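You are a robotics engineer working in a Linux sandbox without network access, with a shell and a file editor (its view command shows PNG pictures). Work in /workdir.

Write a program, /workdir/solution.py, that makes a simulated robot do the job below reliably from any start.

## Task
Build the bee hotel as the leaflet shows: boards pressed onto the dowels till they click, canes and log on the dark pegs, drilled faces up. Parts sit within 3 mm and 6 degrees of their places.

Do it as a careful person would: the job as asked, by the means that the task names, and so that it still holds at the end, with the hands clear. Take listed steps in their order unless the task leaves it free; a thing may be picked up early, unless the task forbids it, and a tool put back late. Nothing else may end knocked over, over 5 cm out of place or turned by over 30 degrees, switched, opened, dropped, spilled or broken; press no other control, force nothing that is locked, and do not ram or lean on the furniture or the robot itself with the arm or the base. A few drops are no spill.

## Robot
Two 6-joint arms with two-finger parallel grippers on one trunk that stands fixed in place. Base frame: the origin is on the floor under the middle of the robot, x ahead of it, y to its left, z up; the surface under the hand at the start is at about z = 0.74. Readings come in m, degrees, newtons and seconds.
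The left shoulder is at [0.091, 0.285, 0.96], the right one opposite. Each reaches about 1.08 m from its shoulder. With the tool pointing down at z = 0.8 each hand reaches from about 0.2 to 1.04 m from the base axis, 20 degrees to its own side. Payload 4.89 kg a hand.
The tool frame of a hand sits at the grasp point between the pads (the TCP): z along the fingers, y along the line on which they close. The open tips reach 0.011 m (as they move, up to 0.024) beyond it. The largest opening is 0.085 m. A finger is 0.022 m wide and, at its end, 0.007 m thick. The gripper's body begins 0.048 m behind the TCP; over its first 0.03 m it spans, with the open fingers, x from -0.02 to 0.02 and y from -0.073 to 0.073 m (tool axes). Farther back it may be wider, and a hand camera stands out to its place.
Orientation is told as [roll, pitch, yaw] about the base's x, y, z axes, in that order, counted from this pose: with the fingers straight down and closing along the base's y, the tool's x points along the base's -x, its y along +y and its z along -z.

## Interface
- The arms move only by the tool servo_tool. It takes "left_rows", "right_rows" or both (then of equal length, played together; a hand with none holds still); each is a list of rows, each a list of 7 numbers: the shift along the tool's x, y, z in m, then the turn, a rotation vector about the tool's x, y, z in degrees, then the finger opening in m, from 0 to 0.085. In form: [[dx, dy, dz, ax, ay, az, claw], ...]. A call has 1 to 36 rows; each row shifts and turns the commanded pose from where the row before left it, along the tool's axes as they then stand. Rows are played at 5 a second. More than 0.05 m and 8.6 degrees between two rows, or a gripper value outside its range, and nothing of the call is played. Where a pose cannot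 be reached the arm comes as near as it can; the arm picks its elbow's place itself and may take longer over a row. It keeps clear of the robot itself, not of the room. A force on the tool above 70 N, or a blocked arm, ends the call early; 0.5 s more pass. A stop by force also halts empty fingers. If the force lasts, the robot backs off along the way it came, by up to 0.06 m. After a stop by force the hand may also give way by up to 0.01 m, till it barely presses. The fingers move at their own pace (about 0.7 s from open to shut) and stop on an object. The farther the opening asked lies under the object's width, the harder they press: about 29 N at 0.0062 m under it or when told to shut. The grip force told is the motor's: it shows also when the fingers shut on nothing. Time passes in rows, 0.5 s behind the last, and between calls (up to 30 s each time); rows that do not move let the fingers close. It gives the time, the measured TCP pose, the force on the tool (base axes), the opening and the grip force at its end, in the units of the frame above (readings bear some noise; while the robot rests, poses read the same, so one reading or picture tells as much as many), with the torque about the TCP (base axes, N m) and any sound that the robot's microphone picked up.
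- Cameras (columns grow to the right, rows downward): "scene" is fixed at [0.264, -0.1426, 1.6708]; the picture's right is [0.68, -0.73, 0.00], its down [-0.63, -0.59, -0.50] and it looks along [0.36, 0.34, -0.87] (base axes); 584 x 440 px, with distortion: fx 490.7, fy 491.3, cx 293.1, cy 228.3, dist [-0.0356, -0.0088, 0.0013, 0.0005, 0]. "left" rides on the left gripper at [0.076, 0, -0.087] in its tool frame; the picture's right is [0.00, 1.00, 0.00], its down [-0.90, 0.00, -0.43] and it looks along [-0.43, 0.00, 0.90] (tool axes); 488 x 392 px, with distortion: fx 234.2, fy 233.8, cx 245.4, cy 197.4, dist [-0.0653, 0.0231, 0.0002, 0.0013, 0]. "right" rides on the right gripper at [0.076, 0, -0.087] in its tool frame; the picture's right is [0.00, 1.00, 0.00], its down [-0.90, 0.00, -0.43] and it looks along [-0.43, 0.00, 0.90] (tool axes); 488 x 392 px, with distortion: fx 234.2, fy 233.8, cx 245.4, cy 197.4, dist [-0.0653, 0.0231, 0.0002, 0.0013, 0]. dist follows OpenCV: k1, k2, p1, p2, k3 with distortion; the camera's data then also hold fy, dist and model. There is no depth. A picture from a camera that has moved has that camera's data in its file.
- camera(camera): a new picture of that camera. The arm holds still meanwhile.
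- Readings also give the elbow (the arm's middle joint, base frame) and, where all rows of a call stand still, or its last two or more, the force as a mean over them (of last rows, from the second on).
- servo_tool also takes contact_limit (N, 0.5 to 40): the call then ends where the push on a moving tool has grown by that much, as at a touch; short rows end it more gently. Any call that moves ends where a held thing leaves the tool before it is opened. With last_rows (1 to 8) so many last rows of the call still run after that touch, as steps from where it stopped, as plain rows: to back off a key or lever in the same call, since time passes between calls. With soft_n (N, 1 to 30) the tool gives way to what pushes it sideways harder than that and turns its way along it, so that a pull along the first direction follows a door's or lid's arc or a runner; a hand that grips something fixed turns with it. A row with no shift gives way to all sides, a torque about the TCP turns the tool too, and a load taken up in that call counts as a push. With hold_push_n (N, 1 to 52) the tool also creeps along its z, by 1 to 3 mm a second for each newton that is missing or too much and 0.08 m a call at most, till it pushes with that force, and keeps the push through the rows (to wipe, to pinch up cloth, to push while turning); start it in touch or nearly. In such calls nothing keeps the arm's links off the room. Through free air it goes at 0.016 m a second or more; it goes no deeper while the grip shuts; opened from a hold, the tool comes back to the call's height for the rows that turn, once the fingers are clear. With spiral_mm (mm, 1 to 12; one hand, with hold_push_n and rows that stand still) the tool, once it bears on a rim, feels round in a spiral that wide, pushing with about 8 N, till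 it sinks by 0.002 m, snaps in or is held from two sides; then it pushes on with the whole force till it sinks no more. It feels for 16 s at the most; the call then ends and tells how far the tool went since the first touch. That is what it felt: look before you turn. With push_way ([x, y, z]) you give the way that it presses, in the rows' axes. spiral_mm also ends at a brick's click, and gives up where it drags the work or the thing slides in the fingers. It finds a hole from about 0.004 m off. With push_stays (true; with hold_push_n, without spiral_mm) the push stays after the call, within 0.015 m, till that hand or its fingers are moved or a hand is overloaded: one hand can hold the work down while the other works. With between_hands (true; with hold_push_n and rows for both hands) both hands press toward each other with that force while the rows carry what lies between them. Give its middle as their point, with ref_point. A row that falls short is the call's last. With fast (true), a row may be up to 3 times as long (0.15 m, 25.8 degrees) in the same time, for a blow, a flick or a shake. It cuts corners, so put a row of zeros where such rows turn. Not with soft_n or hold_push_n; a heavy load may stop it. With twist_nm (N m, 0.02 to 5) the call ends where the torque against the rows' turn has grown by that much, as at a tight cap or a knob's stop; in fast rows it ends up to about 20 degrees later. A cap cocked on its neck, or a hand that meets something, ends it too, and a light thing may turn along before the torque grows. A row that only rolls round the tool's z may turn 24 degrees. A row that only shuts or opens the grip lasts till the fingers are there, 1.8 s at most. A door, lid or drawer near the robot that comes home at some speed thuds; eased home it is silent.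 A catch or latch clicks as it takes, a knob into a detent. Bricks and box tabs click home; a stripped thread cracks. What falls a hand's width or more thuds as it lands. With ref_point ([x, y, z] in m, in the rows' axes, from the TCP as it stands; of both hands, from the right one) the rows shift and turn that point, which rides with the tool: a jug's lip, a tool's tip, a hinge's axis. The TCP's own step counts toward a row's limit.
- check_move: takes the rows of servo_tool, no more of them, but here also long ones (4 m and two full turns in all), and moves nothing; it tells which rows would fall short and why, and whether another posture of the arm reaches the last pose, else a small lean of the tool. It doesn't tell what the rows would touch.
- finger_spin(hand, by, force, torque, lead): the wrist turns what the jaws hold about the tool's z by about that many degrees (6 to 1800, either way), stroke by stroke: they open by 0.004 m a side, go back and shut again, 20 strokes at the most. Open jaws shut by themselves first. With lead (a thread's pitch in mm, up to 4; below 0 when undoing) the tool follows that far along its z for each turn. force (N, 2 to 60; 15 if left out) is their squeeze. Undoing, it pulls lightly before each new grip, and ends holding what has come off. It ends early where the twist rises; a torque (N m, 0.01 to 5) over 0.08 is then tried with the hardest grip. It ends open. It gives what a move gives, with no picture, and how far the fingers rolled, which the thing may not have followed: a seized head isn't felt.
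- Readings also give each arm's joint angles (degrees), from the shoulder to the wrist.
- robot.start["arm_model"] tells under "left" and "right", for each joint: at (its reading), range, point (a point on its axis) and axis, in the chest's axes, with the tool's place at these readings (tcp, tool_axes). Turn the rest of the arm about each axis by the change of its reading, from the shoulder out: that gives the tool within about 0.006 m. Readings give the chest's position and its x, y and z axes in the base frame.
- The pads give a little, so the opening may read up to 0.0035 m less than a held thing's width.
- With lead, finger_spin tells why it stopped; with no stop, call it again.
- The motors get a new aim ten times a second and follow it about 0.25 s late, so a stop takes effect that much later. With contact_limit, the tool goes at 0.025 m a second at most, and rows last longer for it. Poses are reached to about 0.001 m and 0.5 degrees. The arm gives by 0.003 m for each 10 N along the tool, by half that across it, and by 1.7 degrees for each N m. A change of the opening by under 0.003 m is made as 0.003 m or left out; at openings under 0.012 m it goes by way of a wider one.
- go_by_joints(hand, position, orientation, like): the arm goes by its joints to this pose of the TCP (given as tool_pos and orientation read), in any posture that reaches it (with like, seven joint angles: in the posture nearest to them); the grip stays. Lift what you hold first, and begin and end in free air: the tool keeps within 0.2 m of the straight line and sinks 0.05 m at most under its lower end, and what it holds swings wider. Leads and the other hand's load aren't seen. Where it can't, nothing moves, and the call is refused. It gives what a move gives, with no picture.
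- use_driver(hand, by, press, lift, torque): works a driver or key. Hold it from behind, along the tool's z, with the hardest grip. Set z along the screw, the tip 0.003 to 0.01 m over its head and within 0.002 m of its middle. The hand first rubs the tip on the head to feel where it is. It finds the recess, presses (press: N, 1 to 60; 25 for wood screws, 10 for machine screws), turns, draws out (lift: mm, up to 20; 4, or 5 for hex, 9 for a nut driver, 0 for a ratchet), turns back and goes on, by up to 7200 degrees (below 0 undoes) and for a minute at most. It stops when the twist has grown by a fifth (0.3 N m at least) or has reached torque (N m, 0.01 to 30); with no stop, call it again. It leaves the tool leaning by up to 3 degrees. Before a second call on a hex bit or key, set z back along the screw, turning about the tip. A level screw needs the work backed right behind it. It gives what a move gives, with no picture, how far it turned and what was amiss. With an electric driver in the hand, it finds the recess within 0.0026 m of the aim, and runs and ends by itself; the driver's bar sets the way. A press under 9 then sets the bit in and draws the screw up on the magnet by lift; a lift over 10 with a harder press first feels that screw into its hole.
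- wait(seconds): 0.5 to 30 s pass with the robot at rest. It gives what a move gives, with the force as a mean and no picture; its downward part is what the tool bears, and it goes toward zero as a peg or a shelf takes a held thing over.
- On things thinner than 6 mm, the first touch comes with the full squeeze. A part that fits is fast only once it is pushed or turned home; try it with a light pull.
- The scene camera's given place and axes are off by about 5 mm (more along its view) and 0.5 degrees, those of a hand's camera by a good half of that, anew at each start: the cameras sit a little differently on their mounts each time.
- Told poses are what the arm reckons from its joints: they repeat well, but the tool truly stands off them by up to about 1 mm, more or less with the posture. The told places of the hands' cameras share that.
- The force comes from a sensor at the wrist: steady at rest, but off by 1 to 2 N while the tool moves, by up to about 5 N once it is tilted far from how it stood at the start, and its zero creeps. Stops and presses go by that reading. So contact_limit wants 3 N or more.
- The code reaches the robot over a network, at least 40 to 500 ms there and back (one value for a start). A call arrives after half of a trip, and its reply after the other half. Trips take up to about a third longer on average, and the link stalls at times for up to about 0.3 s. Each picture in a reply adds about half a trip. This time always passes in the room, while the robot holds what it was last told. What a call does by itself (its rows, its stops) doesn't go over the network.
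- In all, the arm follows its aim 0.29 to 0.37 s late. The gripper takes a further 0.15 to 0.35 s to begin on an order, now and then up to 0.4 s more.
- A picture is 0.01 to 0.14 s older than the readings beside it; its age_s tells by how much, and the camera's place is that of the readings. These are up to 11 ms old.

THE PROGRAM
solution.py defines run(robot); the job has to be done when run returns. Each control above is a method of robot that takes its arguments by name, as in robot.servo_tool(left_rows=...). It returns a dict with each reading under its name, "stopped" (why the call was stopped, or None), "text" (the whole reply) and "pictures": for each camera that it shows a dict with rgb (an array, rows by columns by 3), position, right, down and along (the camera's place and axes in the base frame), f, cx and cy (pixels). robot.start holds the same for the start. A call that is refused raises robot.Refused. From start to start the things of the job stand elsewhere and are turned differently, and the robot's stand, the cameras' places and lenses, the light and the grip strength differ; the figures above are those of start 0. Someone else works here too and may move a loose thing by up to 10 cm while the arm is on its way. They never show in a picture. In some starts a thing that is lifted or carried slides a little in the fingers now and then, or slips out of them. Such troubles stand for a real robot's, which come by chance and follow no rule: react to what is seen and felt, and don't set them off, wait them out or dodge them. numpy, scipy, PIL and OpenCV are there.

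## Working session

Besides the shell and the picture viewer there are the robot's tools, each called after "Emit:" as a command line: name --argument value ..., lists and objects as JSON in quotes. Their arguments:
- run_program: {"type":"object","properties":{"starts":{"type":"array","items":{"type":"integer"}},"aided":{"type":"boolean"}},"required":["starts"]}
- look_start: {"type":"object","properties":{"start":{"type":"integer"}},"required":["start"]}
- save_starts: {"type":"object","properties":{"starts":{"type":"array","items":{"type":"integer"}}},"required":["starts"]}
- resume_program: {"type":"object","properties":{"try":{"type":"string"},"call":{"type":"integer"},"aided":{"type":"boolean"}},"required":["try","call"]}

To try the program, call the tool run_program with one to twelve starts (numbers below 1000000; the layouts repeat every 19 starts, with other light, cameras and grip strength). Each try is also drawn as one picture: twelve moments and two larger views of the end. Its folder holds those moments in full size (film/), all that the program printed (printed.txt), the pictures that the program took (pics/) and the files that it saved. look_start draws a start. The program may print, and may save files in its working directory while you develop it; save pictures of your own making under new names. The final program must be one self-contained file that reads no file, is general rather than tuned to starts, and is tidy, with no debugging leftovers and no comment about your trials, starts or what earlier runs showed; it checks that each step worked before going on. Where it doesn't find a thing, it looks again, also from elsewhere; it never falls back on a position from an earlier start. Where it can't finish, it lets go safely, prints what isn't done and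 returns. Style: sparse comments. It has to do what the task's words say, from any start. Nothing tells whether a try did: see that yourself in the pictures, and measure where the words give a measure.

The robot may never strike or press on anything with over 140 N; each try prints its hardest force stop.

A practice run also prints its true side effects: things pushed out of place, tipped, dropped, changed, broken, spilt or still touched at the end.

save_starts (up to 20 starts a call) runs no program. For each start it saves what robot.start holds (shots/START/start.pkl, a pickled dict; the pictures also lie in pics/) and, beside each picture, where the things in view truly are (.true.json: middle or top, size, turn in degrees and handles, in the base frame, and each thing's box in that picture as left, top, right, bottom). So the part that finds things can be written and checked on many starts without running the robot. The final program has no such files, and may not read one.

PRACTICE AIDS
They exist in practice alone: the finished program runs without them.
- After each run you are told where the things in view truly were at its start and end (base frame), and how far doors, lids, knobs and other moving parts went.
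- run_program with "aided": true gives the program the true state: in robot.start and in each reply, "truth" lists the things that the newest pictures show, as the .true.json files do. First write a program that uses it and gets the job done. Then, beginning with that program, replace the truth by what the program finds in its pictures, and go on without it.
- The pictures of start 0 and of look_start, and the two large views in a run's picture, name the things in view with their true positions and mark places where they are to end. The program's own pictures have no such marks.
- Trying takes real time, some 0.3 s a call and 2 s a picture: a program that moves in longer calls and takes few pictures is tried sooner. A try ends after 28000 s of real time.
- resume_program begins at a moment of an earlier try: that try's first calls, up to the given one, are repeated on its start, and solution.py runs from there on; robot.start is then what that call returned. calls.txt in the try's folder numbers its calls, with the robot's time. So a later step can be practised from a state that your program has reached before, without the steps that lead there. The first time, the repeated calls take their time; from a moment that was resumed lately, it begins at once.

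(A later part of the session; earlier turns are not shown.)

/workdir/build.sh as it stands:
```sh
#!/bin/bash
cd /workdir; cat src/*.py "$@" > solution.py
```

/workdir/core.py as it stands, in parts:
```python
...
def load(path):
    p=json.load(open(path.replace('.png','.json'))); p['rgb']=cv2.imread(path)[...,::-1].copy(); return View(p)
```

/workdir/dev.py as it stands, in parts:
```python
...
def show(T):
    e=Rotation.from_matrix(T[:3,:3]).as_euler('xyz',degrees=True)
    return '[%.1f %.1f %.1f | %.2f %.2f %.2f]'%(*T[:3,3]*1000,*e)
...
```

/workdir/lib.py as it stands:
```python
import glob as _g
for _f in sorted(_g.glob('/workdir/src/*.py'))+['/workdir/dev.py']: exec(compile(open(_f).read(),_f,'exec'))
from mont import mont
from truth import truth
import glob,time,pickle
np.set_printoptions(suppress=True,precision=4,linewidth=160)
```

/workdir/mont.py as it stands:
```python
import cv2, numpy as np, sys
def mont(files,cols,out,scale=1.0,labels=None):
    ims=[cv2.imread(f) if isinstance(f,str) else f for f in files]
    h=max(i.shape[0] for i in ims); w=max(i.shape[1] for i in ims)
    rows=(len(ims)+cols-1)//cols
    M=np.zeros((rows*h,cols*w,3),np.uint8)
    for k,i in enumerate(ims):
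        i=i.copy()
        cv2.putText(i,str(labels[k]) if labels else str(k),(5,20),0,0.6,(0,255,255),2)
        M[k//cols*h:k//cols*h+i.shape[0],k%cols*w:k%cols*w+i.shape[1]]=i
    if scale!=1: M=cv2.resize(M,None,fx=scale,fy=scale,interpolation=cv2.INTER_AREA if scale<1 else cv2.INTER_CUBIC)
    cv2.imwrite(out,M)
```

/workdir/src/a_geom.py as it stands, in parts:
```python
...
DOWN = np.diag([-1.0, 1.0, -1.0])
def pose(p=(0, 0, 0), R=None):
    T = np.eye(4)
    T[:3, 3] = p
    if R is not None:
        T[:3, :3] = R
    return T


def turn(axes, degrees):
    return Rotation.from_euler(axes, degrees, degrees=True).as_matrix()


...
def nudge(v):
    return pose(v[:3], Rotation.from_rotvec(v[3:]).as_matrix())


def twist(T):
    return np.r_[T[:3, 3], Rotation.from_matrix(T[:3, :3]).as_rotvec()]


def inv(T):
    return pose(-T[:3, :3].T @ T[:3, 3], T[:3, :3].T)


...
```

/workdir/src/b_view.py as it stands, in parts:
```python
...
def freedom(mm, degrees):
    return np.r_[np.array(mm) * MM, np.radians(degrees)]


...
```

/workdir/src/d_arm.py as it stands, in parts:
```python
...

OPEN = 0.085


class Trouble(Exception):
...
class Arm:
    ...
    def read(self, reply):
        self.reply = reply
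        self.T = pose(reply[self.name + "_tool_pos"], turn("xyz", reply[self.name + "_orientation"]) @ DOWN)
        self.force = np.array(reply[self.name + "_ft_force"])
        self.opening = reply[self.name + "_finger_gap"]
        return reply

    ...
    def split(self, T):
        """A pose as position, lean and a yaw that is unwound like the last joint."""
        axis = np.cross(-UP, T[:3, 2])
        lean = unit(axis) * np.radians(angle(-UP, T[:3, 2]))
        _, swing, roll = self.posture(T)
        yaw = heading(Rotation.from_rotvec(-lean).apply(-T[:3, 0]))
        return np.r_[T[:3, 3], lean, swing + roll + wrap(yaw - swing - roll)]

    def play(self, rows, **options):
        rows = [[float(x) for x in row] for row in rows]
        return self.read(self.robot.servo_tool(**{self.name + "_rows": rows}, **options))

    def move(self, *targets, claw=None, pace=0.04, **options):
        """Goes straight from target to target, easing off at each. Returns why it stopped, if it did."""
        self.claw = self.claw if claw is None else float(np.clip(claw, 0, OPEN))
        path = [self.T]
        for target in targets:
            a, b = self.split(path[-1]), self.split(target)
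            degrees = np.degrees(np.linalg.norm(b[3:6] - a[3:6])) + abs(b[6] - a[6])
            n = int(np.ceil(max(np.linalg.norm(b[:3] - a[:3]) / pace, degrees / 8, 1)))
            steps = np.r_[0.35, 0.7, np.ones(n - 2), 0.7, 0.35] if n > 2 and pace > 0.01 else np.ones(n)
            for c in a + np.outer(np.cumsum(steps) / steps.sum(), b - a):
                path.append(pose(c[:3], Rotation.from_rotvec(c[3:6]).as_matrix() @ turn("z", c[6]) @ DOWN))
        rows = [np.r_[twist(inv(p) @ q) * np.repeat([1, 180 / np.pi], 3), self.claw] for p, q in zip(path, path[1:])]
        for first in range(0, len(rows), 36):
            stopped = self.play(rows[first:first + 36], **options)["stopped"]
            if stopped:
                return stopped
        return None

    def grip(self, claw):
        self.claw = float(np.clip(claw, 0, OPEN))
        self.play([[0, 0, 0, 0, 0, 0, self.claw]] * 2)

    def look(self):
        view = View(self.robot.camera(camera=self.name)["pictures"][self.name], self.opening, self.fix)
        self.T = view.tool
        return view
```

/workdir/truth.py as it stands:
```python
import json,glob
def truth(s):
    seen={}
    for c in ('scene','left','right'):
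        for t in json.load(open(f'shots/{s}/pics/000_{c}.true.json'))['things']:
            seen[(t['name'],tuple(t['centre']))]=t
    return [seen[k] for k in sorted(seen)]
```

Emit:
run_program --starts '[0]' --aided true

```text
start 0: the program ran to its end; ended at 49 s after 46 calls; force stops 0; side effects: none; picture: runs/009_start0/film.png
truly, at the start (base frame, m): back board middle [0.677, 0.279, 0.796], turned -78.0 degrees; cross board middle [0.701, 0.496, 0.783], turned -108.0 degrees; cross board middle [0.758, 0.478, 0.783], turned -108.0 degrees; cross board middle [0.815, 0.459, 0.783], turned -108.0 degrees; side board middle [0.723, 0.13, 0.783], turned -85.0 degrees; roof board middle [0.576, 0.649, 0.798], turned -108.0 degrees; side board middle [0.728, 0.07, 0.783], turned -85.0 degrees; roof board middle [0.639, 0.629, 0.798], turned -108.0 degrees; drilled block middle [0.831, 0.256, 0.782], turned -16.0 degrees; drilled block middle [0.516, 0.133, 0.782], turned -164.0 degrees; drilled log middle [0.592, 0.094, 0.782], turned -152.0 degrees; bamboo cane middle [0.617, -0.03, 0.794], turned -99.0 degrees; bamboo cane middle [0.61, -0.078, 0.794], turned -99.0 degrees; bamboo cane middle [0.603, -0.125, 0.794], turned -99.0 degrees; bamboo cane middle [0.665, -0.037, 0.794], turned -99.0 degrees; bamboo cane middle [0.658, -0.085, 0.794], turned -99.0 degrees
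truly, at the end (base frame, m): back board middle [0.677, 0.279, 0.796], turned -78.0 degrees; cross board middle [0.701, 0.496, 0.783], turned -108.0 degrees; cross board middle [0.758, 0.478, 0.783], turned -108.0 degrees; cross board middle [0.815, 0.459, 0.783], turned -108.0 degrees; side board middle [0.723, 0.13, 0.783], turned -85.0 degrees; roof board middle [0.576, 0.649, 0.798], turned -108.0 degrees; side board middle [0.728, 0.07, 0.783], turned -85.0 degrees; roof board middle [0.639, 0.629, 0.798], turned -108.0 degrees; drilled block middle [0.831, 0.256, 0.782], turned -16.0 degrees; drilled block middle [0.516, 0.133, 0.782], turned -164.0 degrees; drilled log middle [0.592, 0.094, 0.782], turned -152.0 degrees; bamboo cane middle [0.617, -0.03, 0.794], turned -99.0 degrees; bamboo cane middle [0.61, -0.078, 0.794], turned -99.0 degrees; bamboo cane middle [0.603, -0.125, 0.794], turned -99.0 degrees; bamboo cane middle [0.665, -0.037, 0.794], turned -99.0 degrees; bamboo cane middle [0.658, -0.085, 0.794], turned -99.0 degrees
5  0.73 -3.  ] 0.02 [0.18 -0.25 0.30 | 0.00 -0.00 0.14]
6 [-0.4  -0.15  3.  ] -0.28 [-0.26 -0.17 0.40 | -0.00 0.10 -0.08]
7 [-0.75  0.34  3.  ] 0.09 [-0.33 -0.29 0.40 | -0.00 -0.00 -0.17]
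8 [ 0.23 -0.23  3.  ] 0.3 [-0.68 -0.04 0.60 | 0.00 -0.00 0.03]
9 [ 0.96  0.37 -3.  ] 0.09 [-0.46 -0.45 0.30 | 0.00 -0.00 -0.06]
10 [ 0.38 -0.22 -3.  ] -0.22 [0.21 -0.25 0.29 | 0.00 -0.00 0.16]
11 [ 0.44  0.05 -3.  ] -0.11 [-0.31 -0.23 0.09 | 0.00 -0.00 0.28]
12 [-0.03  0.78  3.  ] 0.26 [-0.26 -0.08 0.09 | 0.00 0.00 0.02]
13 [-0.28  0.14  3.  ] -0.11 [0.17 -0.37 0.29 | -0.00 0.10 0.12]
14 [ 0.19 -0.32  3.  ] -0.07 [-0.06 0.17 0.09 | 0.00 -0.00 0.19]
15 [ 0.78 -0.55 -3.  ] 0.07 [0.16 -0.79 0.49 | -0.00 0.10 0.11]
16 [-0.83  0.67 -3.  ] 0.17 [-0.13 -0.16 0.29 | 0.00 0.00 -0.06]
17 [-0.52  0.75 -3.  ] -0.26 [-0.74 0.10 0.50 | 0.00 0.00 0.21]
18 [-0.33 -0.7   3.  ] -0.03 [-0.11 -0.00 0.10 | 0.00 0.00 0.24]
19 [ 0.59 -0.54  3.  ] -0.27 [0.19 -0.03 0.39 | -0.00 0.10 0.00]
20 [-0.19 -0.6   3.  ] -0.25 [0.19 -0.25 0.39 | -0.00 -0.00 0.25]
21 [ 0.16 -0.4  -3.  ] 0.1 [0.15 -0.01 0.39 | -0.00 -0.00 0.15]
22 [-0.6   0.88 -3.  ] -0.08 [-0.38 0.39 0.40 | -0.00 -0.00 0.23]
23 [-0.79  0.26 -3.  ] 0.26 [-0.61 -0.08 0.30 | -0.00 -0.00 -0.03]
contact-limit rows
0 [-0.12  0.91  3.  ] -0.0 [-0.39 0.14 0.10 | -0.00 -0.00 -0.03]
1 [-0.15  0.24  3.  ] 0.3 [-0.08 -0.10 0.30 | 0.00 -0.00 0.17]
2 [ 0.9  -0.08  3.  ] 0.15 [-0.05 -0.16 0.50 | 0.00 -0.00 0.02]
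3 [-0.01  0.06 -3.  ] 0.17 [-0.04 0.06 0.39 | 0.00 -0.00 -0.15]
4 [-0.17  0.47 -3.  ] 0.13 [0.10 -0.56 0.20 | 0.00 -0.00 -0.28]
5 [ 0.86 -0.77 -3.  ] 0.14 [0.22 0.26 0.39 | 0.00 0.00 0.08]
6 [0.85 0.94 3.  ] -0.29 [-0.52 0.45 0.09 | 0.00 0.00 0.38]
7 [0.73 0.96 3.  ] 0.27 [-0.16 0.39 0.18 | 0.00 0.00 0.10]
big
0 [-7.02  9.45  7.8 ] 3.22 [0.25 -0.28 0.40 | 0.12 0.11 -0.12]
1 [-0.4  -5.35  6.04] 4.24 [-0.23 -0.05 0.38 | 0.04 0.01 -0.16]
2 [-4.68  0.78 -1.14] 4.31 [0.45 -0.18 0.54 | 0.06 0.01 -0.17]
3 [-9.19  4.64  2.29] -4.72 [-0.18 -0.33 0.41 | 0.14 0.11 0.15]
4 [ 4.38 -9.68  5.16] 0.13 [0.15 0.00 0.63 | 0.04 0.01 0.02]
5 [ 8.58 -8.68  6.83] -4.33 [0.00 0.31 0.27 | 0.02 0.01 0.15]
6 [-3.11 -1.39  9.32] 0.62 [0.58 -0.35 0.46 | 0.02 0.01 0.03]
7 [-4.82 -5.17  7.76] -2.74 [0.32 -0.16 0.53 | 0.01 0.10 -0.03]
8 [-7.51 -4.23  1.72] 0.54 [0.10 -0.52 0.46 | 0.01 0.10 0.03]
9 [ 6.19  1.21 -4.23] -0.87 [0.01 0.20 0.46 | 0.01 0.00 0.30]
10 [6.36 2.53 9.18] -1.31 [0.46 0.00 0.04 | 0.10 -0.00 0.21]
11 [1.05 1.88 6.97] -3.55 [0.37 0.43 0.16 | -0.02 -0.01 0.05]
```

```bash
cd /workdir && ls runs/007_start0 runs/007_start0/pics | head -30; head -c 600 runs/007_start0/calls.txt; echo; cat runs/007_start0/pics/$(ls runs/007_start0/pics | grep json | head -1); tail -c 1500 runs/007_start0/printed.txt; python3 -c "
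import pickle
s=pickle.load(open('shots/3/start.pkl','rb')); print(s.keys()); print(s['text'][:1500])"; cat shots/3/pics/000_scene.true.json | head -c 1500
```

```text
runs/007_start0:
calls.txt
film
film.png
pics
printed.txt
solution.py

runs/007_start0/pics:
000_left.json
000_left.png
000_right.json
000_right.png
000_scene.json
000_scene.png
004_left.json
004_left.png
006_left.json
006_left.png
009_left.json
009_left.png
011_left.json
011_left.png
016_left.json
016_left.png
024_left.json
024_left.png
027_left.json
027_left.png
036_left.json
1 3.2 s servo_tool
2 6.5 s servo_tool
3 6.6 s camera
4 10.2 s servo_tool
5 10.3 s camera
6 12.4 s servo_tool
7 12.6 s camera
8 16.9 s servo_tool
9 17.1 s camera
10 19.4 s servo_tool
11 24.4 s servo_tool
12 24.6 s camera
13 25.7 s servo_tool
14 27.6 s servo_tool
15 29.2 s servo_tool
16 30.8 s servo_tool
17 32.7 s servo_tool
18 35.7 s servo_tool
19 35.9 s camera
20 38.3 s servo_tool
21 38.5 s camera
22 39.8 s servo_tool
23 40.8 s servo_tool
24 41.8 s servo_tool
25 43.3 s servo_tool
26 45.0 s servo_tool
27 46.8 s servo_tool
28 47.0 s camera
29 49.0 s servo_tool
30 53.5 s servo_tool
31 53.6 s came
{"position": [0.4344, 0.386, 1.1379], "right": [0.0016, 1.0, -0.0014], "down": [0.9032, -0.0009, 0.4293], "along": [0.4293, -0.0019, -0.9032], "f": 234.2, "cx": 245.4, "cy": 197.4, "fy": 233.8, "dist": [-0.0653, 0.0231, 0.0002, 0.0013, 0], "model": "radial", "age_s": 0.133}0.12 -0.01] 0.97
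   err [1.74 0.17 0.94 | -0.35 -0.06 -0.24] [ 0.1 -1.4  0.3]
   err [-0.55 -0.35 -0.38 | -0.15 -0.16 -0.14] [-0.2 -0.5  0.1]
   err [0.43 0.86 0.56 | 0.25 0.04 0.36] [-0.6 -0.4  0.3]
   down 388.2 [642.0 218.6 818.6 | 0.50 -0.30 -167.70] F [-0.1 -0.4  1.5] g 0.012 28.7 ["stopped in row 7 (left hand): the force on the tool changed by as much as was asked; the commanded pose now lies on the row's line, as far along as th"]
   err [0.04 0.69 2.86 | 0.25 0.04 0.36]
   push 10 390.0 [641.9 218.5 818.5 | 0.40 -0.20 -167.70] F [-2.7  0.2  9.9] g 0.012 28.9 []
   err [0.05 0.66 2.78 | 0.15 0.14 0.36]
   push 15 391.9 [641.9 218.5 818.4 | 0.40 -0.20 -167.70] F [-3.6  0.2 14.4] g 0.012 28.7 []
   err [0.05 0.66 2.68 | 0.15 0.14 0.36]
   push 20 393.7 [641.6 218.5 817.1 | 0.30 -0.30 -167.70] F [-4.3  0.9 17. ] g 0.012 28.6 ['heard: snap']
   err [0.45 0.48 1.36 | 0.05 0.04 0.36]
   push 25 395.5 [642.4 218.2 813.9 | 0.40 -0.10 -167.70] F [-2.7 -1.4 21. ] g 0.012 28.8 []
   err [-0.50 1.04 -1.79 | 0.15 0.24 0.36]
   push 30 397.4 [642.9 218.6 805.8 | 0.30 0.10 -167.70] F [-2.   0.5 20.6] g 0.012 28.8 []
   err [-1.32 0.63 -9.85 | 0.05 0.44 0.36]
   push 40 399.2 [643.2 218.5 789.9 | 0.30 0.20 -167.70] F [-1.3  2.8 25.1] g 0.012 28.3 []
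   err [-1.76 0.75 -25.72 | 0.05 0.54 0.36]
   open 401.7 [643.3 218.5 789.9 | 0.30 0.10 -167.70] F [-0.6  0.2  0.4] g 0.018 0.1 []
   hotel [681.0 282.5 751.3 | -0.19 -0.13 -77.71] 0.86
   placed [-2.48 -0.20 1.88 | -0.10 1.65 0.01] 0.96
dict_keys(['stopped', 'text', 'clock', 'left_tool_pos', 'left_orientation', 'left_ft_force', 'left_ft_torque', 'left_finger_gap', 'left_finger_force', 'left_joint angles', 'left_elbow', 'right_tool_pos', 'right_orientation', 'right_ft_force', 'right_ft_torque', 'right_finger_gap', 'right_finger_force', 'right_joint angles', 'right_elbow', 'chest position', 'chest axes', 'pictures', 'arm_model'])
clock: 0.0
left_tool_pos: [0.6456, 0.4199, 1.054]
left_orientation: [0.0, 0.0, 0.0]
left_ft_force: [0.0, 0.0, 0.0]
left_ft_torque: [0.0, 0.0, 0.0]
left_finger_gap: 0.0851
left_finger_force: 0.0
left_joint angles: [-13.2, 11.7, 0.0, 90.1, 101.8, 90.0, -13.2]
left_elbow: [0.1459, 0.4331, 1.3759]
right_tool_pos: [0.5535, -0.0902, 1.1206]
right_orientation: [0.1, -0.1, 0.0]
right_ft_force: [0.0, 0.0, 0.0]
right_ft_torque: [0.0, 0.0, 0.0]
right_finger_gap: 0.0851
right_finger_force: 0.1
right_joint angles: [20.7, 11.7, 0.0, 80.3, 92.0, 90.0, 20.7]
right_elbow: [0.1381, -0.3829, 1.3761]
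chest position: [0.0001, 0.0001, 0.96]
chest axes: [[1.0, 0.0, 0.0], [0.0, 1.0, 0.0], [0.0, 0.0, 1.0]]
{"time_s": 0.0, "things": [{"name": "back board", "centre": [0.689, 0.326, 0.796], "size": [0.159, 0.181, 0.112], "yaw": 79.0, "tilt": 0, "foot_top_z": [0.74, 0.852], "box": [214, 196, 301, 260]}, {"name": "cross board", "centre": [0.682, 0.498, 0.783], "size": [0.095, 0.012, 0.07], "yaw": -95.0, "tilt": 0, "foot_top_z": [0.748, 0.818], "box": [237, 179, 245, 201]}, {"name": "cross board", "centre": [0.742, 0.493, 0.783], "size": [0.095, 0.012, 0.07], "yaw": -95.0, "tilt": 0, "foot_top_z": [0.748, 0.818], "box": [258, 153, 269, 198]}, {"name": "cross board", "centre": [0.802, 0.488, 0.783], "size": [0.095, 0.012, 0.07], "yaw": -95.0, "tilt": 0, "foot_top_z": [0.748, 0.818], "box": [281, 151, 293, 195]}, {"name": "side board", "centre": [0.757, 0.168, 0.783], "size": [0.012, 0.104, 0.07], "yaw": -97.0, "tilt": 0, "foot_top_z": [0.748, 0.818], "box": [282, 245, 335, 280]}, {"name": "roof board", "centre": [0.79, 0.643, 0.798], "size": [0.1, 0.012, 0.1], "yaw": -96.0, "tilt": 0, "foot_top_z": [0.748, 0.848], "box": [262, 113, 273, 163]}, {"name": "side board", "centre": [0.75, 0.109, 0.783], "size": [0.012, 0.104, 0.07], "yaw": -97.0, "tilt": 0, "foot_top_z": [0.748, 0.818], "box": [286, 268, 343, 303]}, {"name": "roof board", "centre": [0.856, 0.636, 0.798], "size": [0.1, 0.012, 0.1], "yaw": -96.0, "tilt": 0, "foot_top_z": [0.748, 0.848], "box": [286, 110, 297, 161]}, {"name": "drilled block", "centre": [0.874, 0.285, 0.782], "size": [0.047, 0.047, 0.085], "yaw": -167.0, "tilt"
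```

```bash
cd /workdir && python3 - <<'E'
s=open('src/d_arm.py').read()
old=s[s.index("    def move(self"):s.index("    def grip(self")]
new='''    def move(self, *targets, claw=None, pace=0.04, **options):
        """Goes straight from target to target, easing off at each. Returns why it stopped, if it did."""
        self.claw = self.claw if claw is None else float(np.clip(claw, 0, OPEN))
        T, rows = self.T, []
        for start, target in zip((T, *targets), targets):
            a, b = self.split(start), self.split(target)
            degrees = np.degrees(np.linalg.norm(b[3:6] - a[3:6])) + abs(b[6] - a[6])
            n = int(np.ceil(max(np.linalg.norm(b[:3] - a[:3]) / pace, degrees / 7.5, 1)))
            steps = np.r_[0.35, 0.7, np.ones(n - 2), 0.7, 0.35] if n > 2 and pace > 0.01 else np.ones(n)
            for c in a + np.outer(np.cumsum(steps) / steps.sum(), b - a):
                aim = pose(c[:3], Rotation.from_rotvec(c[3:6]).as_matrix() @ turn("z", c[6]) @ DOWN)
                row = np.round(twist(inv(T) @ aim) / LEAST_STEP) * LEAST_STEP
                T = T @ nudge(row)
                rows.append([*row[:3], *np.degrees(row[3:]), self.claw])
        for first in range(0, len(rows), 36):
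            stopped = self.play(rows[first:first + 36], **options)["stopped"]
            if stopped:
                return stopped
        return None

'''
s=s.replace(old,new).replace("OPEN = 0.085\n","OPEN = 0.085\nLEAST_STEP = freedom((1, 1, 1), (0.5, 0.5, 0.5))\n")
open('src/d_arm.py','w').write(s)
E
cat > exp4.py <<'E'
def run(robot):
    L=Arm(robot,'left'); R=Arm(robot,'right')
    def P(x,y,yaw,z=1.05): return pose((x,y,z),turn('z',yaw)@DOWN)
    for x,y,yaw in ((0.6,-0.02,10),(0.8,-0.02,10),(0.8,-0.24,0),(0.6,-0.24,0)):
        st=R.move(P(x,y,yaw)); R.look(); print(st,show(R.T@pose(R=DOWN)))
    R.move(P(0.45,-0.5,0,1.1))
    for x,y,yaw in ((0.6,0.58,10),(0.8,0.56,10),(0.8,0.34,0),(0.8,0.12,0),(0.6,0.12,0),(0.6,0.34,0)):
        st=L.move(P(x,y,yaw)); L.look(); print(st,show(L.T@pose(R=DOWN)))
E
./build.sh dev.py exp4.py
```

```text
(no output)
```

Emit:
run_program --starts '[1,2,3,4,5,6]' --aided true

```text
start 1: the program ran to its end; ended at 30 s after 21 calls; force stops 0; side effects: none; picture: runs/010_start1/film.png
truly, at the start (base frame, m): back board middle [0.832, 0.268, 0.796], turned 4.0 degrees; cross board middle [0.615, 0.428, 0.783], turned -89.0 degrees; cross board middle [0.675, 0.43, 0.783], turned -89.0 degrees; cross board middle [0.735, 0.431, 0.783], turned -89.0 degrees; side board middle [0.704, 0.107, 0.783], turned -78.0 degrees; roof board middle [0.774, 0.595, 0.798], turned -128.0 degrees; side board middle [0.716, 0.048, 0.783], turned -78.0 degrees; roof board middle [0.826, 0.554, 0.798], turned -128.0 degrees; drilled block middle [0.921, 0.035, 0.782], turned 62.0 degrees; drilled block middle [0.644, -0.031, 0.782], turned -50.0 degrees; drilled log middle [0.669, 0.284, 0.782], turned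 -135.0 degrees; bamboo cane middle [0.732, -0.034, 0.794], turned -101.0 degrees; bamboo cane middle [0.723, -0.081, 0.794], turned -101.0 degrees; bamboo cane middle [0.713, -0.128, 0.794], turned -101.0 degrees; bamboo cane middle [0.779, -0.043, 0.794], turned -101.0 degrees; bamboo cane middle [0.77, -0.09, 0.794], turned -101.0 degrees
truly, at the end (base frame, m): back board middle [0.832, 0.268, 0.796], turned 4.0 degrees; cross board middle [0.615, 0.428, 0.783], turned -89.0 degrees; cross board middle [0.675, 0.43, 0.783], turned -89.0 degrees; cross board middle [0.735, 0.431, 0.783], turned -89.0 degrees; side board middle [0.704, 0.107, 0.783], turned -78.0 degrees; roof board middle [0.774, 0.595, 0.798], turned -128.0 degrees; side board middle [0.716, 0.048, 0.783], turned -78.0 degrees; roof board middle [0.826, 0.554, 0.798], turned -128.0 degrees; drilled block middle [0.921, 0.035, 0.782], turned 62.0 degrees; drilled block middle [0.644, -0.031, 0.782], turned -50.0 degrees; drilled log middle [0.669, 0.284, 0.782], turned -135.0 degrees; bamboo cane middle [0.732, -0.034, 0.794], turned -101.0 degrees; bamboo cane middle [0.723, -0.081, 0.794], turned -101.0 degrees; bamboo cane middle [0.713, -0.128, 0.794], turned -101.0 degrees; bamboo cane middle [0.779, -0.043, 0.794], turned -101.0 degrees; bamboo cane middle [0.77, -0.09, 0.794], turned -101.0 degrees
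None [600.0 -18.8 1050.4 | 0.23 0.08 9.90]
None [800.0 -20.5 1050.3 | 0.26 0.07 9.86]
None [800.0 -239.4 1051.4 | -0.02 0.10 0.06]
None [600.1 -239.8 1049.4 | 0.02 -0.03 0.08]
None [598.7 579.3 1048.7 | -0.28 -0.13 10.18]
None [800.1 559.0 1049.5 | 0.27 -0.09 10.19]
None [799.5 339.3 1049.4 | 0.25 0.05 0.02]
None [799.7 120.7 1050.7 | -0.63 -0.09 0.09]
None [599.2 120.6 1051.5 | -0.13 -0.04 0.12]
None [600.1 339.7 1050.4 | -0.17 -0.00 0.11]

start 2: the program ran to its end; ended at 28 s after 21 calls; force stops 0; side effects: none; picture: runs/010_start2/film.png
truly, at the start (base frame, m): back board middle [0.819, 0.183, 0.796], turned 102.0 degrees; cross board middle [0.699, 0.377, 0.783], turned -98.0 degrees; cross board middle [0.758, 0.369, 0.783], turned -98.0 degrees; cross board middle [0.818, 0.361, 0.783], turned -98.0 degrees; side board middle [0.73, 0.045, 0.783], turned -91.0 degrees; roof board middle [0.613, 0.543, 0.798], turned -88.0 degrees; side board middle [0.729, -0.015, 0.783], turned -91.0 degrees; roof board middle [0.679, 0.545, 0.798], turned -88.0 degrees; drilled block middle [0.622, 0.165, 0.782], turned -150.0 degrees; drilled block middle [0.815, -0.282, 0.782], turned 160.0 degrees; drilled log middle [0.628, -0.09, 0.782], turned 136.0 degrees; bamboo cane middle [0.695, -0.102, 0.794], turned -91.0 degrees; bamboo cane middle [0.694, -0.15, 0.794], turned -91.0 degrees; bamboo cane middle [0.693, -0.198, 0.794], turned -91.0 degrees; bamboo cane middle [0.743, -0.103, 0.794], turned -91.0 degrees; bamboo cane middle [0.742, -0.151, 0.794], turned -91.0 degrees
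truly, at the end (base frame, m): back board middle [0.819, 0.183, 0.796], turned 102.0 degrees; cross board middle [0.699, 0.377, 0.783], turned -98.0 degrees; cross board middle [0.758, 0.369, 0.783], turned -98.0 degrees; cross board middle [0.818, 0.361, 0.783], turned -98.0 degrees; side board middle [0.73, 0.045, 0.783], turned -91.0 degrees; roof board middle [0.613, 0.543, 0.798], turned -88.0 degrees; side board middle [0.729, -0.015, 0.783], turned -91.0 degrees; roof board middle [0.679, 0.545, 0.798], turned -88.0 degrees; drilled block middle [0.622, 0.165, 0.782], turned -150.0 degrees; drilled block middle [0.815, -0.282, 0.782], turned 160.0 degrees; drilled log middle [0.628, -0.09, 0.782], turned 136.0 degrees; bamboo cane middle [0.695, -0.102, 0.794], turned -91.0 degrees; bamboo cane middle [0.694, -0.15, 0.794], turned -91.0 degrees; bamboo cane middle [0.693, -0.198, 0.794], turned -91.0 degrees; bamboo cane middle [0.743, -0.103, 0.794], turned -91.0 degrees; bamboo cane middle [0.742, -0.151, 0.794], turned -91.0 degrees
None [599.5 -18.8 1049.1 | 0.06 0.12 9.71]
None [799.5 -19.7 1050.4 | 0.09 0.26 10.56]
None [799.2 -239.8 1050.8 | 0.23 -0.31 -0.07]
None [600.0 -240.0 1049.1 | 0.02 -0.02 -0.07]
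None [598.8 579.3 1049.3 | 0.28 0.09 9.99]
None [800.1 559.6 1049.9 | -0.21 0.26 10.04]
None [800.0 340.6 1050.8 | 0.15 -0.07 0.04]
None [800.1 119.4 1050.8 | 0.16 -0.07 0.05]
None [600.0 120.6 1049.8 | 0.12 -0.10 0.06]
None [599.7 339.9 1050.1 | 0.04 -0.07 0.06]

start 3: the program ran to its end; ended at 32 s after 21 calls; force stops 0; side effects: none; picture: runs/010_start3/film.png
truly, at the start (base frame, m): back board middle [0.689, 0.326, 0.796], turned 79.0 degrees; cross board middle [0.682, 0.498, 0.783], turned -95.0 degrees; cross board middle [0.742, 0.493, 0.783], turned -95.0 degrees; cross board middle [0.802, 0.488, 0.783], turned -95.0 degrees; side board middle [0.757, 0.168, 0.783], turned -97.0 degrees; roof board middle [0.79, 0.643, 0.798], turned -96.0 degrees; side board middle [0.75, 0.109, 0.783], turned -97.0 degrees; roof board middle [0.856, 0.636, 0.798], turned -96.0 degrees; drilled block middle [0.874, 0.285, 0.782], turned -167.0 degrees; drilled block middle [0.617, 0.094, 0.782], turned -103.0 degrees; drilled log middle [0.556, -0.047, 0.782], turned -127.0 degrees; bamboo cane middle [0.729, -0.028, 0.794], turned -97.0 degrees; bamboo cane middle [0.723, -0.075, 0.794], turned -97.0 degrees; bamboo cane middle [0.718, -0.123, 0.794], turned -97.0 degrees; bamboo cane middle [0.777, -0.033, 0.794], turned -97.0 degrees; bamboo cane middle [0.771, -0.081, 0.794], turned -97.0 degrees
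truly, at the end (base frame, m): back board middle [0.689, 0.326, 0.796], turned 79.0 degrees; cross board middle [0.682, 0.498, 0.783], turned -95.0 degrees; cross board middle [0.742, 0.493, 0.783], turned -95.0 degrees; cross board middle [0.802, 0.488, 0.783], turned -95.0 degrees; side board middle [0.757, 0.168, 0.783], turned -97.0 degrees; roof board middle [0.79, 0.643, 0.798], turned -96.0 degrees; side board middle [0.75, 0.109, 0.783], turned -97.0 degrees; roof board middle [0.856, 0.636, 0.798], turned -96.0 degrees; drilled block middle [0.874, 0.285, 0.782], turned -167.0 degrees; drilled block middle [0.617, 0.094, 0.782], turned -103.0 degrees; drilled log middle [0.556, -0.047, 0.782], turned -127.0 degrees; bamboo cane middle [0.729, -0.028, 0.794], turned -97.0 degrees; bamboo cane middle [0.723, -0.075, 0.794], turned -97.0 degrees; bamboo cane middle [0.718, -0.123, 0.794], turned -97.0 degrees; bamboo cane middle [0.777, -0.033, 0.794], turned -97.0 degrees; bamboo cane middle [0.771, -0.081, 0.794], turned -97.0 degrees
None [599.9 -19.3 1049.9 | -0.25 -0.22 10.06]
None [800.8 -20.7 1048.9 | 0.20 -0.29 10.08]
None [799.5 -240.8 1048.8 | 0.67 -0.02 -0.19]
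None [599.7 -240.4 1049.8 | 0.06 -0.32 -0.16]
None [598.8 581.3 1049.6 | -0.06 0.18 9.72]
None [800.3 560.5 1049.5 | -0.14 0.05 10.26]
None [800.5 340.4 1050.4 | -0.18 0.16 0.10]
None [799.6 120.3 1048.8 | -0.17 0.14 0.09]
None [599.0 120.0 1050.0 | -0.18 0.14 0.10]
None [600.8 340.3 1051.8 | 0.08 -0.06 0.05]

start 4: the program ran to its end; ended at 28 s after 21 calls; force stops 0; side effects: none; picture: runs/010_start4/film.png
truly, at the start (base frame, m): back board middle [0.627, 0.146, 0.796], turned 150.0 degrees; cross board middle [0.785, 0.373, 0.783], turned -69.0 degrees; cross board middle [0.842, 0.395, 0.783], turned -69.0 degrees; cross board middle [0.898, 0.416, 0.783], turned -69.0 degrees; side board middle [0.811, 0.126, 0.783], turned -83.0 degrees; roof board middle [0.651, 0.569, 0.798], turned -76.0 degrees; side board middle [0.818, 0.067, 0.783], turned -83.0 degrees; roof board middle [0.715, 0.585, 0.798], turned -76.0 degrees; drilled block middle [0.583, -0.154, 0.782], turned 12.0 degrees; drilled block middle [0.808, -0.261, 0.782], turned 110.0 degrees; drilled log middle [1.015, -0.011, 0.782], turned 136.0 degrees; bamboo cane middle [0.68, -0.03, 0.794], turned -105.0 degrees; bamboo cane middle [0.668, -0.077, 0.794], turned -105.0 degrees; bamboo cane middle [0.655, -0.123, 0.794], turned -105.0 degrees; bamboo cane middle [0.726, -0.043, 0.794], turned -105.0 degrees; bamboo cane middle [0.714, -0.089, 0.794], turned -105.0 degrees
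truly, at the end (base frame, m): back board middle [0.627, 0.146, 0.796], turned 150.0 degrees; cross board middle [0.785, 0.373, 0.783], turned -69.0 degrees; cross board middle [0.842, 0.395, 0.783], turned -69.0 degrees; cross board middle [0.898, 0.416, 0.783], turned -69.0 degrees; side board middle [0.811, 0.126, 0.783], turned -83.0 degrees; roof board middle [0.651, 0.569, 0.798], turned -76.0 degrees; side board middle [0.818, 0.067, 0.783], turned -83.0 degrees; roof board middle [0.715, 0.585, 0.798], turned -76.0 degrees; drilled block middle [0.583, -0.154, 0.782], turned 12.0 degrees; drilled block middle [0.808, -0.261, 0.782], turned 110.0 degrees; drilled log middle [1.015, -0.011, 0.782], turned 136.0 degrees; bamboo cane middle [0.68, -0.03, 0.794], turned -105.0 degrees; bamboo cane middle [0.668, -0.077, 0.794], turned -105.0 degrees; bamboo cane middle [0.655, -0.123, 0.794], turned -105.0 degrees; bamboo cane middle [0.726, -0.043, 0.794], turned -105.0 degrees; bamboo cane middle [0.714, -0.089, 0.794], turned -105.0 degrees
None [598.7 -20.2 1050.6 | -0.12 0.01 9.84]
None [800.1 -19.4 1048.6 | -0.07 0.04 9.80]
None [800.0 -239.7 1050.0 | 0.18 -0.00 0.30]
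None [600.1 -239.8 1050.6 | -0.16 0.07 -0.22]
None [601.3 579.9 1049.5 | -0.20 0.05 9.96]
None [799.4 559.5 1048.8 | -0.15 0.09 9.97]
None [800.2 340.5 1050.1 | 0.26 0.01 0.21]
None [798.2 120.4 1050.9 | -0.23 -0.02 -0.23]
None [600.3 119.8 1050.9 | -0.28 -0.11 -0.21]
None [600.2 340.0 1048.9 | 0.02 -0.07 -0.23]

start 5: the program ran to its end; ended at 25 s after 21 calls; force stops 0; side effects: none; picture: runs/010_start5/film.png
truly, at the start (base frame, m): back board middle [0.766, 0.28, 0.796], turned -88.0 degrees; cross board middle [0.679, 0.437, 0.783], turned -69.0 degrees; cross board middle [0.735, 0.458, 0.783], turned -69.0 degrees; cross board middle [0.791, 0.479, 0.783], turned -69.0 degrees; side board middle [0.703, 0.124, 0.783], turned -78.0 degrees; roof board middle [0.646, 0.661, 0.798], turned -92.0 degrees; side board middle [0.715, 0.065, 0.783], turned -78.0 degrees; roof board middle [0.712, 0.658, 0.798], turned -92.0 degrees; drilled block middle [0.629, 0.243, 0.782], turned 86.0 degrees; drilled block middle [0.612, -0.024, 0.782], turned 6.0 degrees; drilled log middle [0.778, -0.222, 0.782], turned 80.0 degrees; bamboo cane middle [0.737, -0.014, 0.794], turned -105.0 degrees; bamboo cane middle [0.724, -0.06, 0.794], turned -105.0 degrees; bamboo cane middle [0.712, -0.106, 0.794], turned -105.0 degrees; bamboo cane middle [0.783, -0.026, 0.794], turned -105.0 degrees; bamboo cane middle [0.771, -0.073, 0.794], turned -105.0 degrees
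truly, at the end (base frame, m): back board middle [0.766, 0.28, 0.796], turned -88.0 degrees; cross board middle [0.679, 0.437, 0.783], turned -69.0 degrees; cross board middle [0.735, 0.458, 0.783], turned -69.0 degrees; cross board middle [0.791, 0.479, 0.783], turned -69.0 degrees; side board middle [0.703, 0.124, 0.783], turned -78.0 degrees; roof board middle [0.646, 0.661, 0.798], turned -92.0 degrees; side board middle [0.715, 0.065, 0.783], turned -78.0 degrees; roof board middle [0.712, 0.658, 0.798], turned -92.0 degrees; drilled block middle [0.629, 0.243, 0.782], turned 86.0 degrees; drilled block middle [0.612, -0.024, 0.782], turned 6.0 degrees; drilled log middle [0.778, -0.222, 0.782], turned 80.0 degrees; bamboo cane middle [0.737, -0.014, 0.794], turned -105.0 degrees; bamboo cane middle [0.724, -0.06, 0.794], turned -105.0 degrees; bamboo cane middle [0.712, -0.106, 0.794], turned -105.0 degrees; bamboo cane middle [0.783, -0.026, 0.794], turned -105.0 degrees; bamboo cane middle [0.771, -0.073, 0.794], turned -105.0 degrees
None [599.1 -19.4 1048.8 | 0.19 -0.02 9.81]
None [800.7 -20.2 1050.6 | 0.26 -0.05 9.77]
None [799.7 -239.9 1050.7 | -0.41 -0.19 -0.08]
None [600.1 -239.0 1049.9 | 0.27 -0.07 -0.06]
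None [600.1 578.5 1048.5 | 0.00 -0.36 10.02]
None [800.2 559.3 1049.5 | 0.02 0.49 10.10]
None [800.4 340.3 1050.5 | 0.35 0.01 -0.01]
None [800.1 120.8 1052.0 | -0.32 -0.16 0.04]
None [599.8 119.9 1050.5 | 0.16 -0.11 0.10]
None [601.2 339.7 1049.3 | -0.06 -0.17 0.05]

start 6: the program ran to its end; ended at 30 s after 21 calls; force stops 0; side effects: none; picture: runs/010_start6/film.png
truly, at the start (base frame, m): back board middle [0.614, 0.197, 0.796], turned -96.0 degrees; cross board middle [0.653, 0.421, 0.783], turned -82.0 degrees; cross board middle [0.712, 0.429, 0.783], turned -82.0 degrees; cross board middle [0.772, 0.438, 0.783], turned -82.0 degrees; side board middle [0.734, 0.061, 0.783], turned -91.0 degrees; roof board middle [0.648, 0.569, 0.798], turned -92.0 degrees; side board middle [0.734, 0.001, 0.783], turned -91.0 degrees; roof board middle [0.714, 0.567, 0.798], turned -92.0 degrees; drilled block middle [0.567, 0.025, 0.782], turned 93.0 degrees; drilled block middle [0.574, -0.172, 0.782], turned -105.0 degrees; drilled log middle [0.52, -0.095, 0.782], turned 55.0 degrees; bamboo cane middle [0.68, -0.094, 0.794], turned -109.0 degrees; bamboo cane middle [0.664, -0.139, 0.794], turned -109.0 degrees; bamboo cane middle [0.649, -0.185, 0.794], turned -109.0 degrees; bamboo cane middle [0.725, -0.109, 0.794], turned -109.0 degrees; bamboo cane middle [0.71, -0.155, 0.794], turned -109.0 degrees
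truly, at the end (base frame, m): back board middle [0.614, 0.197, 0.796], turned -96.0 degrees; cross board middle [0.653, 0.421, 0.783], turned -82.0 degrees; cross board middle [0.712, 0.429, 0.783], turned -82.0 degrees; cross board middle [0.772, 0.438, 0.783], turned -82.0 degrees; side board middle [0.734, 0.061, 0.783], turned -91.0 degrees; roof board middle [0.648, 0.569, 0.798], turned -92.0 degrees; side board middle [0.734, 0.001, 0.783], turned -91.0 degrees; roof board middle [0.714, 0.567, 0.798], turned -92.0 degrees; drilled block middle [0.567, 0.025, 0.782], turned 93.0 degrees; drilled block middle [0.574, -0.172, 0.782], turned -105.0 degrees; drilled log middle [0.52, -0.095, 0.782], turned 55.0 degrees; bamboo cane middle [0.68, -0.094, 0.794], turned -109.0 degrees; bamboo cane middle [0.664, -0.139, 0.794], turned -109.0 degrees; bamboo cane middle [0.649, -0.185, 0.794], turned -109.0 degrees; bamboo cane middle [0.725, -0.109, 0.794], turned -109.0 degrees; bamboo cane middle [0.71, -0.155, 0.794], turned -109.0 degrees
None [599.3 -19.9 1049.0 | -0.00 -0.12 9.98]
None [801.2 -20.2 1050.1 | 0.02 -0.10 9.96]
None [800.0 -239.9 1050.1 | -0.00 -0.07 -0.12]
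None [600.3 -239.9 1050.6 | -0.02 -0.07 -0.11]
None [598.7 579.8 1048.7 | -0.14 -0.27 10.03]
None [800.7 558.8 1048.4 | 0.14 0.26 10.02]
None [799.1 340.7 1051.2 | 0.04 -0.08 0.29]
None [798.2 119.6 1050.5 | 0.07 -0.09 -0.21]
None [601.1 121.7 1050.5 | 0.06 -0.13 -0.71]
None [598.2 340.1 1049.2 | -0.11 -0.16 -0.26]
```

```bash
cd /workdir && python3 - <<'E'
from lib import *
f=sorted(glob.glob('runs/010_start4/pics/0[0-9][0-9]_*.png'))[3:]
print(f)
mont(f,4,'tmp/a.png')
E
```

```text
['runs/010_start4/pics/002_right.png', 'runs/010_start4/pics/004_right.png', 'runs/010_start4/pics/007_right.png', 'runs/010_start4/pics/009_right.png', 'runs/010_start4/pics/014_left.png', 'runs/010_start4/pics/016_left.png', 'runs/010_start4/pics/018_left.png', 'runs/010_start4/pics/021_left.png', 'runs/010_start4/pics/023_left.png', 'runs/010_start4/pics/025_left.png']
```

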